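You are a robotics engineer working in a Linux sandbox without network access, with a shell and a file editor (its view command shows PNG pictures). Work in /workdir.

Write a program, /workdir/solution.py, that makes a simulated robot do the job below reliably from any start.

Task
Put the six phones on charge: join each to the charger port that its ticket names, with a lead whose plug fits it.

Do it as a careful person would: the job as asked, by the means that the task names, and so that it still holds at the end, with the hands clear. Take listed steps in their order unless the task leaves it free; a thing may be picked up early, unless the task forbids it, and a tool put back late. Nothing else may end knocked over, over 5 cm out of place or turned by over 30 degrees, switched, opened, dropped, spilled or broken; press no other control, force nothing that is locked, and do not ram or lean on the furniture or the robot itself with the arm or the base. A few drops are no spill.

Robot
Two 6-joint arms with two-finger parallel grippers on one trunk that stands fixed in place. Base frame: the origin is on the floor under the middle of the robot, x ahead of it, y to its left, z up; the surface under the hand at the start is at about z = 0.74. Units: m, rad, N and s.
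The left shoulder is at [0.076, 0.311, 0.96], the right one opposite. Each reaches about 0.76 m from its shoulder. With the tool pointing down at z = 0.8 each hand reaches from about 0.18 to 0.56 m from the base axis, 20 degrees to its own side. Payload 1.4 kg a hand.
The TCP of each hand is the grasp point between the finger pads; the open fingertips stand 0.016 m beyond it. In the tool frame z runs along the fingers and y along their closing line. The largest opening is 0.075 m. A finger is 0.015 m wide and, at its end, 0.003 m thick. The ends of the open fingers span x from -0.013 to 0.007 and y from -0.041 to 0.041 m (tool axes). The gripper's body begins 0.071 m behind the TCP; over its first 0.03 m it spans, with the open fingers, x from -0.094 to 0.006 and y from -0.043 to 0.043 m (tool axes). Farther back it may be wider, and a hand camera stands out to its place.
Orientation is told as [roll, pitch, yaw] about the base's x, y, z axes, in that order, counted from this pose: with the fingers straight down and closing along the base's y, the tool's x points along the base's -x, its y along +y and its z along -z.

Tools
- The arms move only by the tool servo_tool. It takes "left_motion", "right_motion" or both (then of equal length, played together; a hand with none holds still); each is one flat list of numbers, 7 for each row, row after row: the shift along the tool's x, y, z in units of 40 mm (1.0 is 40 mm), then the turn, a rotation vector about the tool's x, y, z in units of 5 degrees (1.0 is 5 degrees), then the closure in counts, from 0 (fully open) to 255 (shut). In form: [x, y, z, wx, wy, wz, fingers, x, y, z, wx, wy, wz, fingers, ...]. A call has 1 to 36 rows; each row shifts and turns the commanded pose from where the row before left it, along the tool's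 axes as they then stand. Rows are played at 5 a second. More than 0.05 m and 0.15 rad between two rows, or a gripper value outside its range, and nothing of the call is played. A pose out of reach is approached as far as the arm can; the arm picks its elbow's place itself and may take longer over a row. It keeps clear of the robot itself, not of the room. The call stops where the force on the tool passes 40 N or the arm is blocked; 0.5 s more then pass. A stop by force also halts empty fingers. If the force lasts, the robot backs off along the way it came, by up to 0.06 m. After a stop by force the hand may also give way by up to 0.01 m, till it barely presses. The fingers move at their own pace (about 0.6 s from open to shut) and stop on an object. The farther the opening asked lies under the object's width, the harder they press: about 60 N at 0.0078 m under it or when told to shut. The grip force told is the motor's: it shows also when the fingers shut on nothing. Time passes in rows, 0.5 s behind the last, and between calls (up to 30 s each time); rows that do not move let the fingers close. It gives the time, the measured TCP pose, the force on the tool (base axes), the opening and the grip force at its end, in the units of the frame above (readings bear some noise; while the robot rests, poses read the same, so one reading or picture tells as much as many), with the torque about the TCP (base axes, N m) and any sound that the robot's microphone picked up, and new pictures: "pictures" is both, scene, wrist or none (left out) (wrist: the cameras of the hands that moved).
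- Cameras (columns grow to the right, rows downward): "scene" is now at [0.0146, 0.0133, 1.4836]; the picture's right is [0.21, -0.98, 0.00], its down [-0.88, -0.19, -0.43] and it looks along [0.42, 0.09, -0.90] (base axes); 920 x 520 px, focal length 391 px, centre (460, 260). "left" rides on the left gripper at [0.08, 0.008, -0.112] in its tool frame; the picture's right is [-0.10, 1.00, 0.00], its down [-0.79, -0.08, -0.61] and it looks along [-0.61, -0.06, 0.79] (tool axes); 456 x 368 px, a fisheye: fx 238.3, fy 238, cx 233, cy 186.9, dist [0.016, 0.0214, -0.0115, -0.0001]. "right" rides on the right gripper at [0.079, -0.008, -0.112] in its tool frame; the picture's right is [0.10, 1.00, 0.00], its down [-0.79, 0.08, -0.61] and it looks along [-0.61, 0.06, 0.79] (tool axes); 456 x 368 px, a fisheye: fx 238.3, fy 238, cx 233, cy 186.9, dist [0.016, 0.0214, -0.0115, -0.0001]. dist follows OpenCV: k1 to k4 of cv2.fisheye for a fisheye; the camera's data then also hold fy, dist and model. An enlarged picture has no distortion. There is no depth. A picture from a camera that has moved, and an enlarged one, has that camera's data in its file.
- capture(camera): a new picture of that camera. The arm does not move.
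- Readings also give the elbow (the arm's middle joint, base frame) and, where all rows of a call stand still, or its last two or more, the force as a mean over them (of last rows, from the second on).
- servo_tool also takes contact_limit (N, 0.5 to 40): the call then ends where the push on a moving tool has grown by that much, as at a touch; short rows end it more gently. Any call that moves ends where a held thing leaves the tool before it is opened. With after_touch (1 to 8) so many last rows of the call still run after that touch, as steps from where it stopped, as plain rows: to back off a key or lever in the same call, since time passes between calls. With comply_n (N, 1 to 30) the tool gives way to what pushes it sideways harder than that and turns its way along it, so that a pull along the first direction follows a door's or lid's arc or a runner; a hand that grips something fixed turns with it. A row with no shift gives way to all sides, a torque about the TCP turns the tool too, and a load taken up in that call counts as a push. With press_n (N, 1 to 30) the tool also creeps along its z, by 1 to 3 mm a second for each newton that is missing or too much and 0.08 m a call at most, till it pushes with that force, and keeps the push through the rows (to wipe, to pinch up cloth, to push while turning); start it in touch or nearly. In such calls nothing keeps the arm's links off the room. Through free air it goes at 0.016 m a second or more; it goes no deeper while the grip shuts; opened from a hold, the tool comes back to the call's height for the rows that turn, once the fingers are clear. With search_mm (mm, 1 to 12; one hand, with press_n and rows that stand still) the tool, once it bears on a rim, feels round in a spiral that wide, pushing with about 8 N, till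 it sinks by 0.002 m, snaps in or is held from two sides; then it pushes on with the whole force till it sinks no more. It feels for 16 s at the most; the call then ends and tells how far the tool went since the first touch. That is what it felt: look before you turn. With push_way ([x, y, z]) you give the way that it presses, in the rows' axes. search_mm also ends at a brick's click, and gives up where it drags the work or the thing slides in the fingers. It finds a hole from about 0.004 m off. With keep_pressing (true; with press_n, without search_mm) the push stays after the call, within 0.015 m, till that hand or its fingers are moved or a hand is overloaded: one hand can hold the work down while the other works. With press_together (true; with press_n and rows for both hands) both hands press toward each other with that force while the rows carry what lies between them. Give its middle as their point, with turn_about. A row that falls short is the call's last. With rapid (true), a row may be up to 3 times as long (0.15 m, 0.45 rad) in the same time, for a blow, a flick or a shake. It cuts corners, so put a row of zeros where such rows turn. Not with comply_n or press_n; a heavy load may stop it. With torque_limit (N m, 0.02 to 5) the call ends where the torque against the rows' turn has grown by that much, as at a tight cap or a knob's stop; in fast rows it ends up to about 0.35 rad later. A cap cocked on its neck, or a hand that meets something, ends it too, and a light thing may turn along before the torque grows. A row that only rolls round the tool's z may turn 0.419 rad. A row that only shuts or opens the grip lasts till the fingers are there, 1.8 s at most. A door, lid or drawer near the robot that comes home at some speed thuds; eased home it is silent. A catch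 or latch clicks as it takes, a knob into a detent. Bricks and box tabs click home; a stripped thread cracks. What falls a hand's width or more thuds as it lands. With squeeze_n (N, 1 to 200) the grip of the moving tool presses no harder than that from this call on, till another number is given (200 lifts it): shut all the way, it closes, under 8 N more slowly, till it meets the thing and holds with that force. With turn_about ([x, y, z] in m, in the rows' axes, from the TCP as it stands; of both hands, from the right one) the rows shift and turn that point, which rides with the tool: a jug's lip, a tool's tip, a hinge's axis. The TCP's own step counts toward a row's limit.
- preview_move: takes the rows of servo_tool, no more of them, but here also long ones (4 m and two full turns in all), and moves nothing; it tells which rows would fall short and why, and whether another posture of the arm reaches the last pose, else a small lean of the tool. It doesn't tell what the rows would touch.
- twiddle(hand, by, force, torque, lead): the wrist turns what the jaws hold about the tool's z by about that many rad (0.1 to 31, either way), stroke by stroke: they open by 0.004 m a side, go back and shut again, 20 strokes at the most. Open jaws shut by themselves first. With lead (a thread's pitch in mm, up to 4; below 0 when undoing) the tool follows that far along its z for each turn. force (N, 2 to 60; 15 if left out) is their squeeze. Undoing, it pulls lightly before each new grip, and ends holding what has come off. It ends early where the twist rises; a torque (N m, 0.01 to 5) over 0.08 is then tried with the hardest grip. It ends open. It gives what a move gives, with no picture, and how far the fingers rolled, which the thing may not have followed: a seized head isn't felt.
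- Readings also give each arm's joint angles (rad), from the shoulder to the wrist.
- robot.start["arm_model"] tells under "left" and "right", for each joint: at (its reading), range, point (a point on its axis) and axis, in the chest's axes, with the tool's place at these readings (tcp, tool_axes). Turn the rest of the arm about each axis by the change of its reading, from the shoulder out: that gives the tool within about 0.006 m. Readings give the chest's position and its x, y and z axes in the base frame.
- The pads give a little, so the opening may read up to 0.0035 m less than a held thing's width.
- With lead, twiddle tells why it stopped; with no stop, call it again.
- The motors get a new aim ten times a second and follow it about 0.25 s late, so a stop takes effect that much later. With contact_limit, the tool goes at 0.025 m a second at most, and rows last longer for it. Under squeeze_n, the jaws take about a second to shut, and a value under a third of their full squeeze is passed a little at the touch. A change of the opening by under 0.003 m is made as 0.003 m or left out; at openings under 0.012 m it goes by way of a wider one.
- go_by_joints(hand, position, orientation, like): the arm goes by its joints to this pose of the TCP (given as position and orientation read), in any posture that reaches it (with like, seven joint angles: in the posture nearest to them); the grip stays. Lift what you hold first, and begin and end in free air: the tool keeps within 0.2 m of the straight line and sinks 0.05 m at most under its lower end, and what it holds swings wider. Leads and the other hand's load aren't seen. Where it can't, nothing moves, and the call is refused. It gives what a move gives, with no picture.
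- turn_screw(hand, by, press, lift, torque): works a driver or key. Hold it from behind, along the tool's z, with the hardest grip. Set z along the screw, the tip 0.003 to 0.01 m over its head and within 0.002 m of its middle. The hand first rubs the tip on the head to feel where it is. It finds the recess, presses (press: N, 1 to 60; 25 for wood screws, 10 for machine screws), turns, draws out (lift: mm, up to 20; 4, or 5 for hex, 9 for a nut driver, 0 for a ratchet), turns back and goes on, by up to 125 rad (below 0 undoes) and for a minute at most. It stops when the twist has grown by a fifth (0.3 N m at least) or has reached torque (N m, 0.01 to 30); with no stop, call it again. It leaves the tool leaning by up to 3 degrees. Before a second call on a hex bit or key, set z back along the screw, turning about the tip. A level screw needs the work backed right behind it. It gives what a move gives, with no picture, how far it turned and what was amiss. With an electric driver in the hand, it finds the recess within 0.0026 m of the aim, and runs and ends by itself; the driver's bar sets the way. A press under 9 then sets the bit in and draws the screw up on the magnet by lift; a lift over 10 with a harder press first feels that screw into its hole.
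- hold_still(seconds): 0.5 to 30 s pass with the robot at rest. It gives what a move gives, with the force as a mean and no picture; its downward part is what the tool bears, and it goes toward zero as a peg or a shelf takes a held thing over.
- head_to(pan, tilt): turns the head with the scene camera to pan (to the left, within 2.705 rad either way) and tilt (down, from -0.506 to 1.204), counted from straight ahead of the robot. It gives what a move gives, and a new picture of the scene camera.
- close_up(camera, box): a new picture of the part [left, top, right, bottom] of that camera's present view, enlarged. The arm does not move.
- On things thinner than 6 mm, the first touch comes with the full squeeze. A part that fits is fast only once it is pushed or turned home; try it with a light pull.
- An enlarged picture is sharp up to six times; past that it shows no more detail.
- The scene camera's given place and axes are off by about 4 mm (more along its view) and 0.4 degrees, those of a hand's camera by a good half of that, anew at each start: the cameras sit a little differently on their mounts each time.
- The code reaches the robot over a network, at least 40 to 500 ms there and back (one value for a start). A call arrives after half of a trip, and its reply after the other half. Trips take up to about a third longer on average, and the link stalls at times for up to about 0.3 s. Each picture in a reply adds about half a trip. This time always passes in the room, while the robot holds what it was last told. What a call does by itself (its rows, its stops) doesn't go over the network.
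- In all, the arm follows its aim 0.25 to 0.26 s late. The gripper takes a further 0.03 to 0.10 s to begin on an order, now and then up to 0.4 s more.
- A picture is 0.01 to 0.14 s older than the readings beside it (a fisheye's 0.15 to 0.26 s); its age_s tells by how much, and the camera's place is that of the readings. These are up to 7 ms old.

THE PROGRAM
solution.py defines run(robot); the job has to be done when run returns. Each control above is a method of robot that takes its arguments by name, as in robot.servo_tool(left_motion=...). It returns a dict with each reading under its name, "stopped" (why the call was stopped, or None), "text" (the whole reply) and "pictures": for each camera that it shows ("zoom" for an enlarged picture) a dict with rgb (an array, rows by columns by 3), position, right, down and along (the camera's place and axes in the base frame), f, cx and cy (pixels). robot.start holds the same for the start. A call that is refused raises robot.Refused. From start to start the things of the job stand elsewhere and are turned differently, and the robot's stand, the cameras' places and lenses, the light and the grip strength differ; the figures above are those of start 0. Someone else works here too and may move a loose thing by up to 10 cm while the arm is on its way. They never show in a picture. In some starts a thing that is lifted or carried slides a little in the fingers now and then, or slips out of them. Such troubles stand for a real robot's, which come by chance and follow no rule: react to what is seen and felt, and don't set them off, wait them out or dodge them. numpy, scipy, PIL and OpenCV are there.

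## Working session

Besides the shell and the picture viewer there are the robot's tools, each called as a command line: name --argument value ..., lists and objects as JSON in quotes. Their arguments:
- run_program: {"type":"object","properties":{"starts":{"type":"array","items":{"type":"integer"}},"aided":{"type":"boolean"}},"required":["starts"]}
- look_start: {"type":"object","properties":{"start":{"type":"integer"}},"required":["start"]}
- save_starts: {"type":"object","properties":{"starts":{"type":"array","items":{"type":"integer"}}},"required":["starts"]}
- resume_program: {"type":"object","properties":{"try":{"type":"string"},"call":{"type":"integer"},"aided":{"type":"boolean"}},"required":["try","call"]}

Start 0 reads:
time: 0.0
left_position: [0.259, 0.4723, 1.0093]
left_orientation: [0.007, 0.003, 0.007]
left_force: [0.4, 0.1, -0.7]
left_ft_torque: [-0.02, 0.04, -0.02]
left_grip_width: 0.075
left_grasp_force: 0.1
left_joint angles: [-0.613, 0.101, 0.0, 1.602, 1.436, 1.58, -0.606]
left_elbow: [0.098, 0.327, 1.223]
right_position: [0.3088, -0.1218, 0.9752]
right_orientation: [0.012, 0.0, 0.011]
right_force: [0.6, -0.2, 0.5]
right_ft_torque: [0.0, 0.01, -0.02]
right_grip_width: 0.075
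right_grasp_force: 0.1
right_joint angles: [0.543, 0.265, 0.0, 1.543, 1.328, 1.559, 0.532]
right_elbow: [0.1361, -0.2541, 1.2149]
chest position: [0.0001, 0.0001, 0.9601]
chest axes: [[1.0, -0.0002, 0.0], [0.0002, 1.0, 0.0], [0.0, 0.0, 1.0]]
head pan, tilt: [0.215, 1.122]
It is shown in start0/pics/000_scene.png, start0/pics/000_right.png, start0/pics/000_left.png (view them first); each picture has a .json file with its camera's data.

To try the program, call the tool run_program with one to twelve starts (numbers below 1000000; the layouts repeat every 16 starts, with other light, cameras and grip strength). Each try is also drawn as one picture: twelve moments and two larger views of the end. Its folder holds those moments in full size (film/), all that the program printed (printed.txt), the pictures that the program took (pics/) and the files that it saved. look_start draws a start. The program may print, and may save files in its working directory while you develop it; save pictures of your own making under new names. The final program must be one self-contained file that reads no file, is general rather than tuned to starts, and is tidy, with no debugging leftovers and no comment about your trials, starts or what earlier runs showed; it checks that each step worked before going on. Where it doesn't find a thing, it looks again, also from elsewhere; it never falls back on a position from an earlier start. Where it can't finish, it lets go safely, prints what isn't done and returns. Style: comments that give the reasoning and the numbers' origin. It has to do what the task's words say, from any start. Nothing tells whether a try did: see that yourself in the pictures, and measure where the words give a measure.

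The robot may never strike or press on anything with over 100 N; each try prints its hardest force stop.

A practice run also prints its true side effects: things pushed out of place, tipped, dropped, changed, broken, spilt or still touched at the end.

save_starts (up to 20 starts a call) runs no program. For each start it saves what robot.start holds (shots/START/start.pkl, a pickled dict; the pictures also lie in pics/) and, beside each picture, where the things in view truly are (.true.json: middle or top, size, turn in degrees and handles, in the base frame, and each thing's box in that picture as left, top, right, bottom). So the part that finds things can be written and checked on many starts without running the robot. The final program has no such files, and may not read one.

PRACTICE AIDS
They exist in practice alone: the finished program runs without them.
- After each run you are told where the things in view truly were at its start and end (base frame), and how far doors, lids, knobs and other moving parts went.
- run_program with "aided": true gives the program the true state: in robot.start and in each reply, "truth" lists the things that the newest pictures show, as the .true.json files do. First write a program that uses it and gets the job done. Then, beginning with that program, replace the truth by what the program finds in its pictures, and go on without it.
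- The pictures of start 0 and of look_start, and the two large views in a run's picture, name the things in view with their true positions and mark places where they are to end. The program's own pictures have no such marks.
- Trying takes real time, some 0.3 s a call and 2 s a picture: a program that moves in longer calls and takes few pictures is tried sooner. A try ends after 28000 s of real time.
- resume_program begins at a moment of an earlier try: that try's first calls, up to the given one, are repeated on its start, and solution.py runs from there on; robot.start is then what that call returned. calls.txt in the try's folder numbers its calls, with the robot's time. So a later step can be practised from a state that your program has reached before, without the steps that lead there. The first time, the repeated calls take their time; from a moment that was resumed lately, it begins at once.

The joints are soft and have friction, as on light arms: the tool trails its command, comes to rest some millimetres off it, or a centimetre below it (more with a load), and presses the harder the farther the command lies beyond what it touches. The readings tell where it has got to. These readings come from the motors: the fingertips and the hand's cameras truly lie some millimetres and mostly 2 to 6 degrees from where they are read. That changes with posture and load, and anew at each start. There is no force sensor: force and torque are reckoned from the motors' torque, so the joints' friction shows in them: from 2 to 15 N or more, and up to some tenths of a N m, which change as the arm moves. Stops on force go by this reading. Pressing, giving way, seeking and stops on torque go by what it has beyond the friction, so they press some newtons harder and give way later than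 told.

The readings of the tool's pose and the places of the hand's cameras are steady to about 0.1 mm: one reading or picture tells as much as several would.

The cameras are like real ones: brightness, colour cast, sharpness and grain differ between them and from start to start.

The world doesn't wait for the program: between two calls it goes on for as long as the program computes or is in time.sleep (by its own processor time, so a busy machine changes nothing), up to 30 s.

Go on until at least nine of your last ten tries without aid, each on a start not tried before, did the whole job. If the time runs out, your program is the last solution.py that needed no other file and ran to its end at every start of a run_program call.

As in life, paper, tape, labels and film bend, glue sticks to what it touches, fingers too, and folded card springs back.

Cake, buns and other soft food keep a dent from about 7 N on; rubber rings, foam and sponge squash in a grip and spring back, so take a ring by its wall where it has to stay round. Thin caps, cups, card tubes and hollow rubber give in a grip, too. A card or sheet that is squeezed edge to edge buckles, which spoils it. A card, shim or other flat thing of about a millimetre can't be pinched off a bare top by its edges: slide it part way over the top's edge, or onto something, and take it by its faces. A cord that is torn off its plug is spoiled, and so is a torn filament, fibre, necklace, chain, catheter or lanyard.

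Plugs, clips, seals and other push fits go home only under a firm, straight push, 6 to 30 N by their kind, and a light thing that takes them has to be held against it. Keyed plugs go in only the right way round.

```bash
cd /workdir; ls -laR . | head -50; cat start0/pics/*.json; nproc; free -g; python3 -c "import numpy, scipy, cv2, PIL; print(numpy.__version__, scipy.__version__, cv2.__version__, PIL.__version__)"; python3 --version
```

```text
.:
total 16
drwxr-xr-x  4 agent agent 4096 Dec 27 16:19 .
drwxr-xr-x 22 root  root  4096 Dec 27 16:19 ..
drwxr-xr-x  2 agent agent 4096 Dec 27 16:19 pics
drwxr-xr-x  3 agent agent 4096 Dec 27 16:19 start0

./pics:
total 8
drwxr-xr-x 2 agent agent 4096 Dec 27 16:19 .
drwxr-xr-x 4 agent agent 4096 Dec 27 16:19 ..

./start0:
total 12
drwxr-xr-x 3 agent agent 4096 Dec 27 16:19 .
drwxr-xr-x 4 agent agent 4096 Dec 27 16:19 ..
drwxr-xr-x 2 agent agent 4096 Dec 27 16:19 pics

./start0/pics:
total 1224
drwxr-xr-x 2 agent agent   4096 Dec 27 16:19 .
drwxr-xr-x 3 agent agent   4096 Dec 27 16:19 ..
-rw-r--r-- 1 agent agent    275 Jan  1  1970 000_left.json
-rw-r--r-- 1 agent agent 273969 Jan  1  1970 000_left.png
-rw-r--r-- 1 agent agent    274 Jan  1  1970 000_right.json
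-rw-r--r-- 1 agent agent 271131 Jan  1  1970 000_right.png
-rw-r--r-- 1 agent agent    196 Jan  1  1970 000_scene.json
-rw-r--r-- 1 agent agent 682828 Jan  1  1970 000_scene.png
{"position": [0.1799, 0.4792, 1.1213], "right": [0.0907, 0.9959, 0.0059], "down": [0.7906, -0.0756, 0.6077], "along": [0.6057, -0.0505, -0.7941], "f": 238.3, "cx": 233.0, "cy": 186.9, "fy": 238.0, "dist": [0.016, 0.0214, -0.0115, -0.0001], "model": "fisheye", "age_s": 0.177}{"position": [0.2288, -0.1322, 1.0879], "right": [-0.1078, 0.9941, 0.0119], "down": [0.7873, 0.0781, 0.6117], "along": [0.6071, 0.0753, -0.791], "f": 238.3, "cx": 233.0, "cy": 186.9, "fy": 238.0, "dist": [0.016, 0.0214, -0.0115, -0.0001], "model": "fisheye", "age_s": 0.213}{"position": [0.0146, 0.0133, 1.4836], "right": [0.2131, -0.977, 0.0], "down": [-0.8805, -0.192, -0.4335], "along": [0.4235, 0.0924, -0.9012], "f": 390.6, "cx": 460.0, "cy": 260.0, "age_s": 0.095}2
               total        used        free      shared  buff/cache   available
Mem:               3           0           3           0           0           3
Swap:              0           0           0
2.3.5 1.16.1 4.12.0 12.3.0
Python 3.13.15
```

View /workdir/start0/pics/000_scene.png

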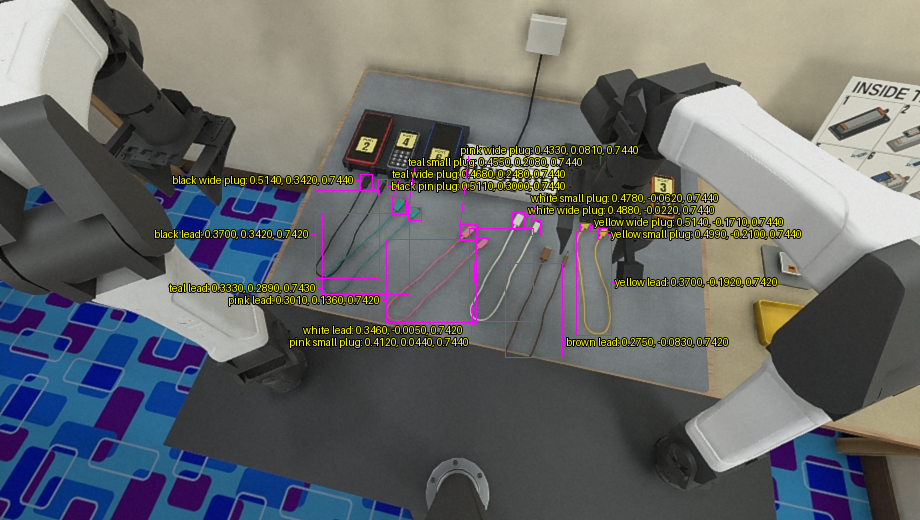

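View /workdir/start0/pics/000_right.png

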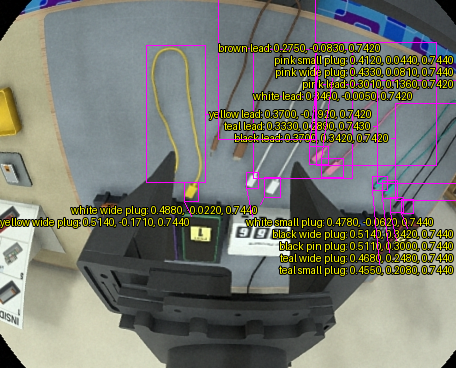

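View /workdir/start0/pics/000_left.png

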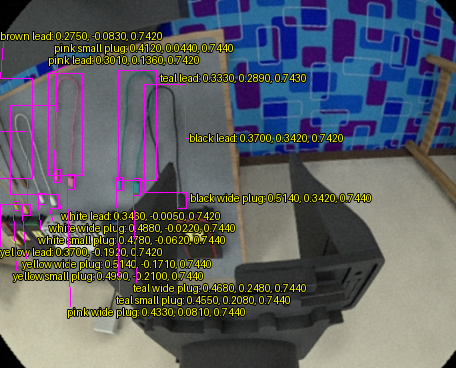

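save_starts --starts '[0,1,2,3,4,5,6,7,8,9,10,11,12,13,14,15]'

```text
shots/0: start.pkl, pics/000_scene.true.json, pics/000_right.true.json, pics/000_left.true.json
shots/1: start.pkl, pics/000_scene.true.json, pics/000_right.true.json, pics/000_left.true.json
shots/2: start.pkl, pics/000_scene.true.json, pics/000_right.true.json, pics/000_left.true.json
shots/3: start.pkl, pics/000_scene.true.json, pics/000_right.true.json, pics/000_left.true.json
shots/4: start.pkl, pics/000_scene.true.json, pics/000_right.true.json, pics/000_left.true.json
shots/5: start.pkl, pics/000_scene.true.json, pics/000_right.true.json, pics/000_left.true.json
shots/6: start.pkl, pics/000_scene.true.json, pics/000_right.true.json, pics/000_left.true.json
shots/7: start.pkl, pics/000_scene.true.json, pics/000_right.true.json, pics/000_left.true.json
shots/8: start.pkl, pics/000_scene.true.json, pics/000_right.true.json, pics/000_left.true.json
shots/9: start.pkl, pics/000_scene.true.json, pics/000_right.true.json, pics/000_left.true.json
shots/10: start.pkl, pics/000_scene.true.json, pics/000_right.true.json, pics/000_left.true.json
shots/11: start.pkl, pics/000_scene.true.json, pics/000_right.true.json, pics/000_left.true.json
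shots/12: start.pkl, pics/000_scene.true.json, pics/000_right.true.json, pics/000_left.true.json
shots/13: start.pkl, pics/000_scene.true.json, pics/000_right.true.json, pics/000_left.true.json
shots/14: start.pkl, pics/000_scene.true.json, pics/000_right.true.json, pics/000_left.true.json
shots/15: start.pkl, pics/000_scene.true.json, pics/000_right.true.json, pics/000_left.true.json
```

```bash
cd /workdir; ls -la shots/0 shots/0/pics; cat shots/0/pics/000_scene.true.json; echo; python3 -c "
import pickle
d=pickle.load(open('shots/0/start.pkl','rb'))
for k,v in d.items():
    if k=='pictures':
        for c,p in v.items(): print(c,{a:(b if a!='rgb' else b.shape) for a,b in p.items()})
    else: print(k,v)
"
```

```text
shots/0:
total 2404
drwxr-xr-x  3 agent agent    4096 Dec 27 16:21 .
drwxr-xr-x 18 agent agent    4096 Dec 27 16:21 ..
drwxr-xr-x  2 agent agent    4096 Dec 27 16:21 pics
-rw-r--r--  1 agent agent 2446981 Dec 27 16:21 start.pkl

shots/0/pics:
total 1232
drwxr-xr-x 2 agent agent   4096 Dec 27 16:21 .
drwxr-xr-x 3 agent agent   4096 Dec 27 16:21 ..
-rw-r--r-- 1 agent agent    275 Jan  1  1970 000_left.json
-rw-r--r-- 1 agent agent 266241 Jan  1  1970 000_left.png
-rw-r--r-- 1 agent agent   3001 Jan  1  1970 000_left.true.json
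-rw-r--r-- 1 agent agent    274 Jan  1  1970 000_right.json
-rw-r--r-- 1 agent agent 261363 Jan  1  1970 000_right.png
-rw-r--r-- 1 agent agent   3019 Jan  1  1970 000_right.true.json
-rw-r--r-- 1 agent agent    196 Jan  1  1970 000_scene.json
-rw-r--r-- 1 agent agent 692771 Jan  1  1970 000_scene.png
-rw-r--r-- 1 agent agent   3052 Jan  1  1970 000_scene.true.json
{"time_s": 0.0, "things": [{"name": "white lead", "centre": [0.346, -0.005, 0.742], "corners": [[0.464, -0.015, 0.744], [0.25, 0.038, 0.742], [0.245, 0.009, 0.742], [0.456, -0.056, 0.744]], "top_z": 0.744, "box": [469, 228, 533, 321]}, {"name": "white wide plug", "centre": [0.488, -0.022, 0.744], "size": [0.016, 0.009, 0.037], "yaw": -105.0, "tilt": 90, "foot_top_z": [0.74, 0.749], "box": [512, 212, 524, 229]}, {"name": "white small plug", "centre": [0.478, -0.062, 0.744], "size": [0.012, 0.008, 0.03], "yaw": -105.0, "tilt": 90, "foot_top_z": [0.74, 0.748], "box": [531, 220, 540, 235]}, {"name": "black lead", "centre": [0.37, 0.342, 0.742], "corners": [[0.488, 0.346, 0.744], [0.269, 0.373, 0.742], [0.268, 0.343, 0.742], [0.485, 0.304, 0.744]], "top_z": 0.744, "box": [315, 190, 379, 278]}, {"name": "black wide plug", "centre": [0.514, 0.342, 0.744], "size": [0.016, 0.009, 0.037], "yaw": -98.0, "tilt": 90, "foot_top_z": [0.74, 0.749], "box": [360, 174, 372, 190]}, {"name": "black pin plug", "centre": [0.511, 0.3, 0.744], "size": [0.008, 0.008, 0.038], "yaw": -98.0, "tilt": 90, "foot_top_z": [0.74, 0.748], "box": [378, 179, 387, 195]}, {"name": "yellow lead", "centre": [0.37, -0.192, 0.742], "corners": [[0.478, -0.202, 0.744], [0.49, -0.161, 0.744], [0.268, -0.193, 0.742], [0.273, -0.227, 0.742]], "top_z": 0.744, "box": [576, 231, 611, 335]}, {"name": "yellow wide plug", "centre": [0.514, -0.171, 0.744], "size":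 [0.016, 0.009, 0.037], "yaw": -112.0, "tilt": 90, "foot_top_z": [0.74, 0.749], "box": [580, 223, 590, 231]}, {"name": "yellow small plug", "centre": [0.499, -0.21, 0.744], "size": [0.012, 0.008, 0.03], "yaw": -112.0, "tilt": 90, "foot_top_z": [0.74, 0.748], "box": [598, 228, 607, 239]}, {"name": "teal lead", "centre": [0.333, 0.289, 0.743], "corners": [[0.444, 0.257, 0.744], [0.244, 0.347, 0.744], [0.234, 0.317, 0.742], [0.435, 0.218, 0.744]], "top_z": 0.745, "box": [322, 213, 409, 294]}, {"name": "teal wide plug", "centre": [0.468, 0.248, 0.744], "size": [0.016, 0.009, 0.037], "yaw": -110.0, "tilt": 90, "foot_top_z": [0.74, 0.749], "box": [392, 197, 406, 214]}, {"name": "teal small plug", "centre": [0.455, 0.208, 0.744], "size": [0.012, 0.008, 0.03], "yaw": -117.0, "tilt": 90, "foot_top_z": [0.74, 0.748], "box": [408, 207, 421, 220]}, {"name": "pink lead", "centre": [0.301, 0.136, 0.742], "corners": [[0.411, 0.094, 0.744], [0.22, 0.204, 0.742], [0.205, 0.176, 0.742], [0.393, 0.056, 0.744]], "top_z": 0.744, "box": [386, 239, 476, 322]}, {"name": "pink wide plug", "centre": [0.433, 0.081, 0.744], "size": [0.016, 0.009, 0.037], "yaw": -121.0, "tilt": 90, "foot_top_z": [0.74, 0.749], "box": [460, 224, 476, 240]}, {"name": "pink small plug", "centre": [0.412, 0.044, 0.744], "size": [0.012, 0.008, 0.03], "yaw": -121.0, "tilt": 90, "foot_top_z": [0.74, 0.748], "box": [475, 238, 489, 251]}, {"name": "brown lead", "centre": [0.275, -0.083, 0.742], "corners": [[0.393, -0.086, 0.744], [0.176, -0.046, 0.742], [0.173, -0.076, 0.742], [0.388, -0.128, 0.744]], "top_z": 0.744, "box": [505, 263, 562, 357]}]}
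stopped None
text time: 0.0
left_position: [0.259, 0.4723, 1.0093]
left_orientation: [0.007, 0.003, 0.007]
left_force: [0.4, 0.1, -0.7]
left_ft_torque: [-0.02, 0.04, -0.02]
left_grip_width: 0.075
left_grasp_force: 0.1
left_joint angles: [-0.613, 0.101, 0.0, 1.602, 1.436, 1.58, -0.606]
left_elbow: [0.098, 0.327, 1.223]
right_position: [0.3088, -0.1218, 0.9752]
right_orientation: [0.012, 0.0, 0.011]
right_force: [0.6, -0.2, 0.5]
right_ft_torque: [0.0, 0.01, -0.02]
right_grip_width: 0.075
right_grasp_force: 0.1
right_joint angles: [0.543, 0.265, 0.0, 1.543, 1.328, 1.559, 0.532]
right_elbow: [0.1361, -0.2541, 1.2149]
chest position: [0.0001, 0.0001, 0.9601]
chest axes: [[1.0, -0.0002, 0.0], [0.0002, 1.0, 0.0], [0.0, 0.0, 1.0]]
head pan, tilt: [0.215, 1.122]
time 0.0
left_position [0.259, 0.4723, 1.0093]
left_orientation [0.007, 0.003, 0.007]
left_force [0.4, 0.1, -0.7]
left_ft_torque [-0.02, 0.04, -0.02]
left_grip_width 0.075
left_grasp_force 0.1
left_joint angles [-0.613, 0.101, 0.0, 1.602, 1.436, 1.58, -0.606]
left_elbow [0.098, 0.327, 1.223]
right_position [0.3088, -0.1218, 0.9752]
right_orientation [0.012, 0.0, 0.011]
right_force [0.6, -0.2, 0.5]
right_ft_torque [0.0, 0.01, -0.02]
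right_grip_width 0.075
right_grasp_force 0.1
right_joint angles [0.543, 0.265, 0.0, 1.543, 1.328, 1.559, 0.532]
right_elbow [0.1361, -0.2541, 1.2149]
chest position [0.0001, 0.0001, 0.9601]
chest axes [[1.0, -0.0002, 0.0], [0.0002, 1.0, 0.0], [0.0, 0.0, 1.0]]
head pan, tilt [0.215, 1.122]
scene {'position': array([0.0146, 0.0133, 1.4836]), 'right': array([ 0.2131, -0.977 ,  0.    ]), 'down': array([-0.8805, -0.192 , -0.4335]), 'along': array([ 0.4235,  0.0924, -0.9012]), 'f': 390.6, 'cx': 460.0, 'cy': 260.0, 'age_s': 0.095, 'rgb': (520, 920, 3)}
right {'position': array([ 0.2288, -0.1322,  1.0879]), 'right': array([-0.1078,  0.9941,  0.0119]), 'down': array([0.7873, 0.0781, 0.6117]), 'along': array([ 0.6071,  0.0753, -0.791 ]), 'f': 238.3, 'cx': 233.0, 'cy': 186.9, 'fy': 238.0, 'dist': array([ 0.016 ,  0.0214, -0.0115, -0.0001]), 'model': 'fisheye', 'age_s': 0.213, 'rgb': (368, 456, 3)}
left {'position': array([0.1799, 0.4792, 1.1213]), 'right': array([0.0907, 0.9959, 0.0059]), 'down': array([ 0.7906, -0.0756,  0.6077]), 'along': array([ 0.6057, -0.0505, -0.7941]), 'f': 238.3, 'cx': 233.0, 'cy': 186.9, 'fy': 238.0, 'dist': array([ 0.016 ,  0.0214, -0.0115, -0.0001]), 'model': 'fisheye', 'age_s': 0.177, 'rgb': (368, 456, 3)}
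arm_model {'left': {'at': [-0.61331, 0.10193, 0.0, 1.60256, 1.43571, 1.57917, -0.60633], 'range': [[-2.58309, 3.01942], [-1.53589, 2.05949], [0.0, 0.0], [0.03491, 3.05433], [-1.53589, 1.53589], [0.03491, 3.10669], [-2.05949, 2.05949]], 'point': [[0.06, 0.3, -0.0409], [0.0764, 0.3115, 0.0], [0.0764, 0.3115, 0.0], [0.0983, 0.327, 0.2626], [0.3034, 0.4713, 0.2894], [0.3358, 0.4942, 0.2155], [0.3034, 0.4717, 0.1801]], 'axis': [[0.0, 0.0, -1.0], [-0.5756, 0.8177, 0.0], [0.0, 0.0, 0.0], [-0.5756, 0.8177, 0.0], [-0.5756, 0.8177, 0.0], [0.8177, 0.5756, 0.0014], [0.0037, -0.0076, 1.0]], 'slides': [False, False, False, False, False, False, False], 'tcp': [0.2589, 0.4724, 0.0493], 'tool_axes': [[-1.0, -0.0071, 0.0036], [-0.0071, 0.9999, 0.0077], [-0.0037, 0.0076, -1.0]]}, 'right': {'at': [0.5428, 0.26529, 0.0, 1.54252, 1.32785, 1.55928, 0.53198], 'range': [[-2.58309, 3.01942], [-1.53589, 2.05949], [0.0, 0.0], [0.03491, 3.05433], [-1.53589, 1.53589], [0.03491, 3.10669], [-2.05949, 2.05949]], 'point': [[0.06, -0.3, -0.0409], [0.0771, -0.2896, 0.0], [0.0771, -0.2896, 0.0], [0.1364, -0.2539, 0.2548], [0.3524, -0.1236, 0.2555], [0.3866, -0.103, 0.1818], [0.3527, -0.123, 0.1463]], 'axis': [[0.0, 0.0, 1.0], [-0.5165, 0.8563, 0.0], [0.0, 0.0, 0.0], [-0.5165, 0.8563, 0.0], [-0.5165, 0.8563, 0.0], [-0.8563, -0.5165, -0.006], [-0.0009, 0.013, -0.9999]], 'slides': [False, False, False, False, False, False, False], 'tcp': [0.3086, -0.1217, 0.0153], 'tool_axes': [[-0.9999, -0.0108, 0.0007], [-0.0108, 0.9999, 0.013], [-0.0009, 0.013, -0.9999]]}}
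```

View /workdir/shots/0/pics/000_scene.png

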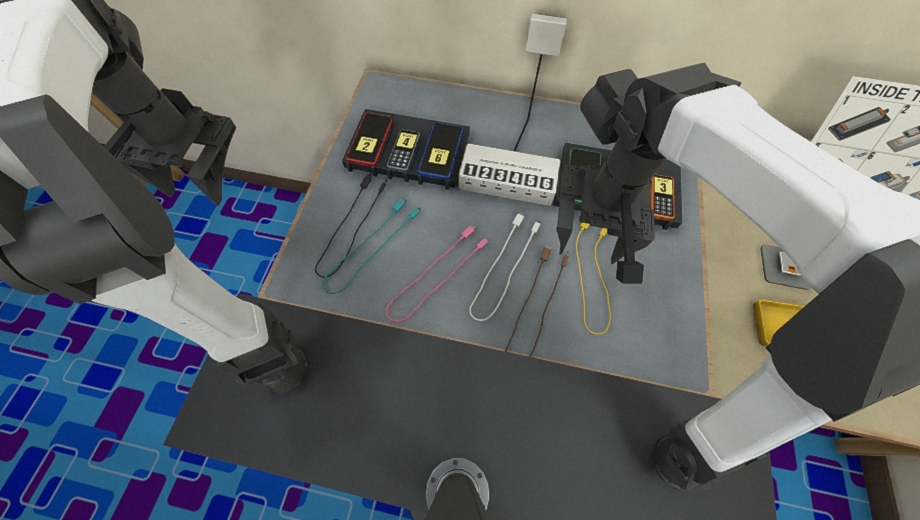

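```bash
cd /workdir; mkdir -p v; python3 -c "
from PIL import Image
for k in range(2):
    W=Image.new('RGB',(1840,4*420))
    for i in range(8):
        im=Image.open(f'shots/{k*8+i}/pics/000_scene.png').crop((0,20,920,440))
        W.paste(im,((i%2)*920,(i//2)*420))
    W.save(f'v/all{k}.png')
"
python3 - <<'E'
import json,pickle
for s in range(16):
    d=pickle.load(open(f'/workdir/shots/{s}/start.pkl','rb'))
    print(s,d['left_position'],d['right_position'],d['head pan, tilt'],d['chest position'],d['scene']['f'],d['left']['f'])
    seen={}
    for c in ['scene','left','right']:
        for t in json.load(open(f'/workdir/shots/{s}/pics/000_{c}.true.json'))['things']:
            seen[t['name']]=t
    for n,t in sorted(seen.items()):
        if 'lead' not in n: print('   ',n,t['centre'],t.get('size'),t.get('yaw'),t.get('tilt'))
E
```

```text
Traceback (most recent call last):
  File "<stdin>", line 4, in <module>
KeyError: 'scene'
```

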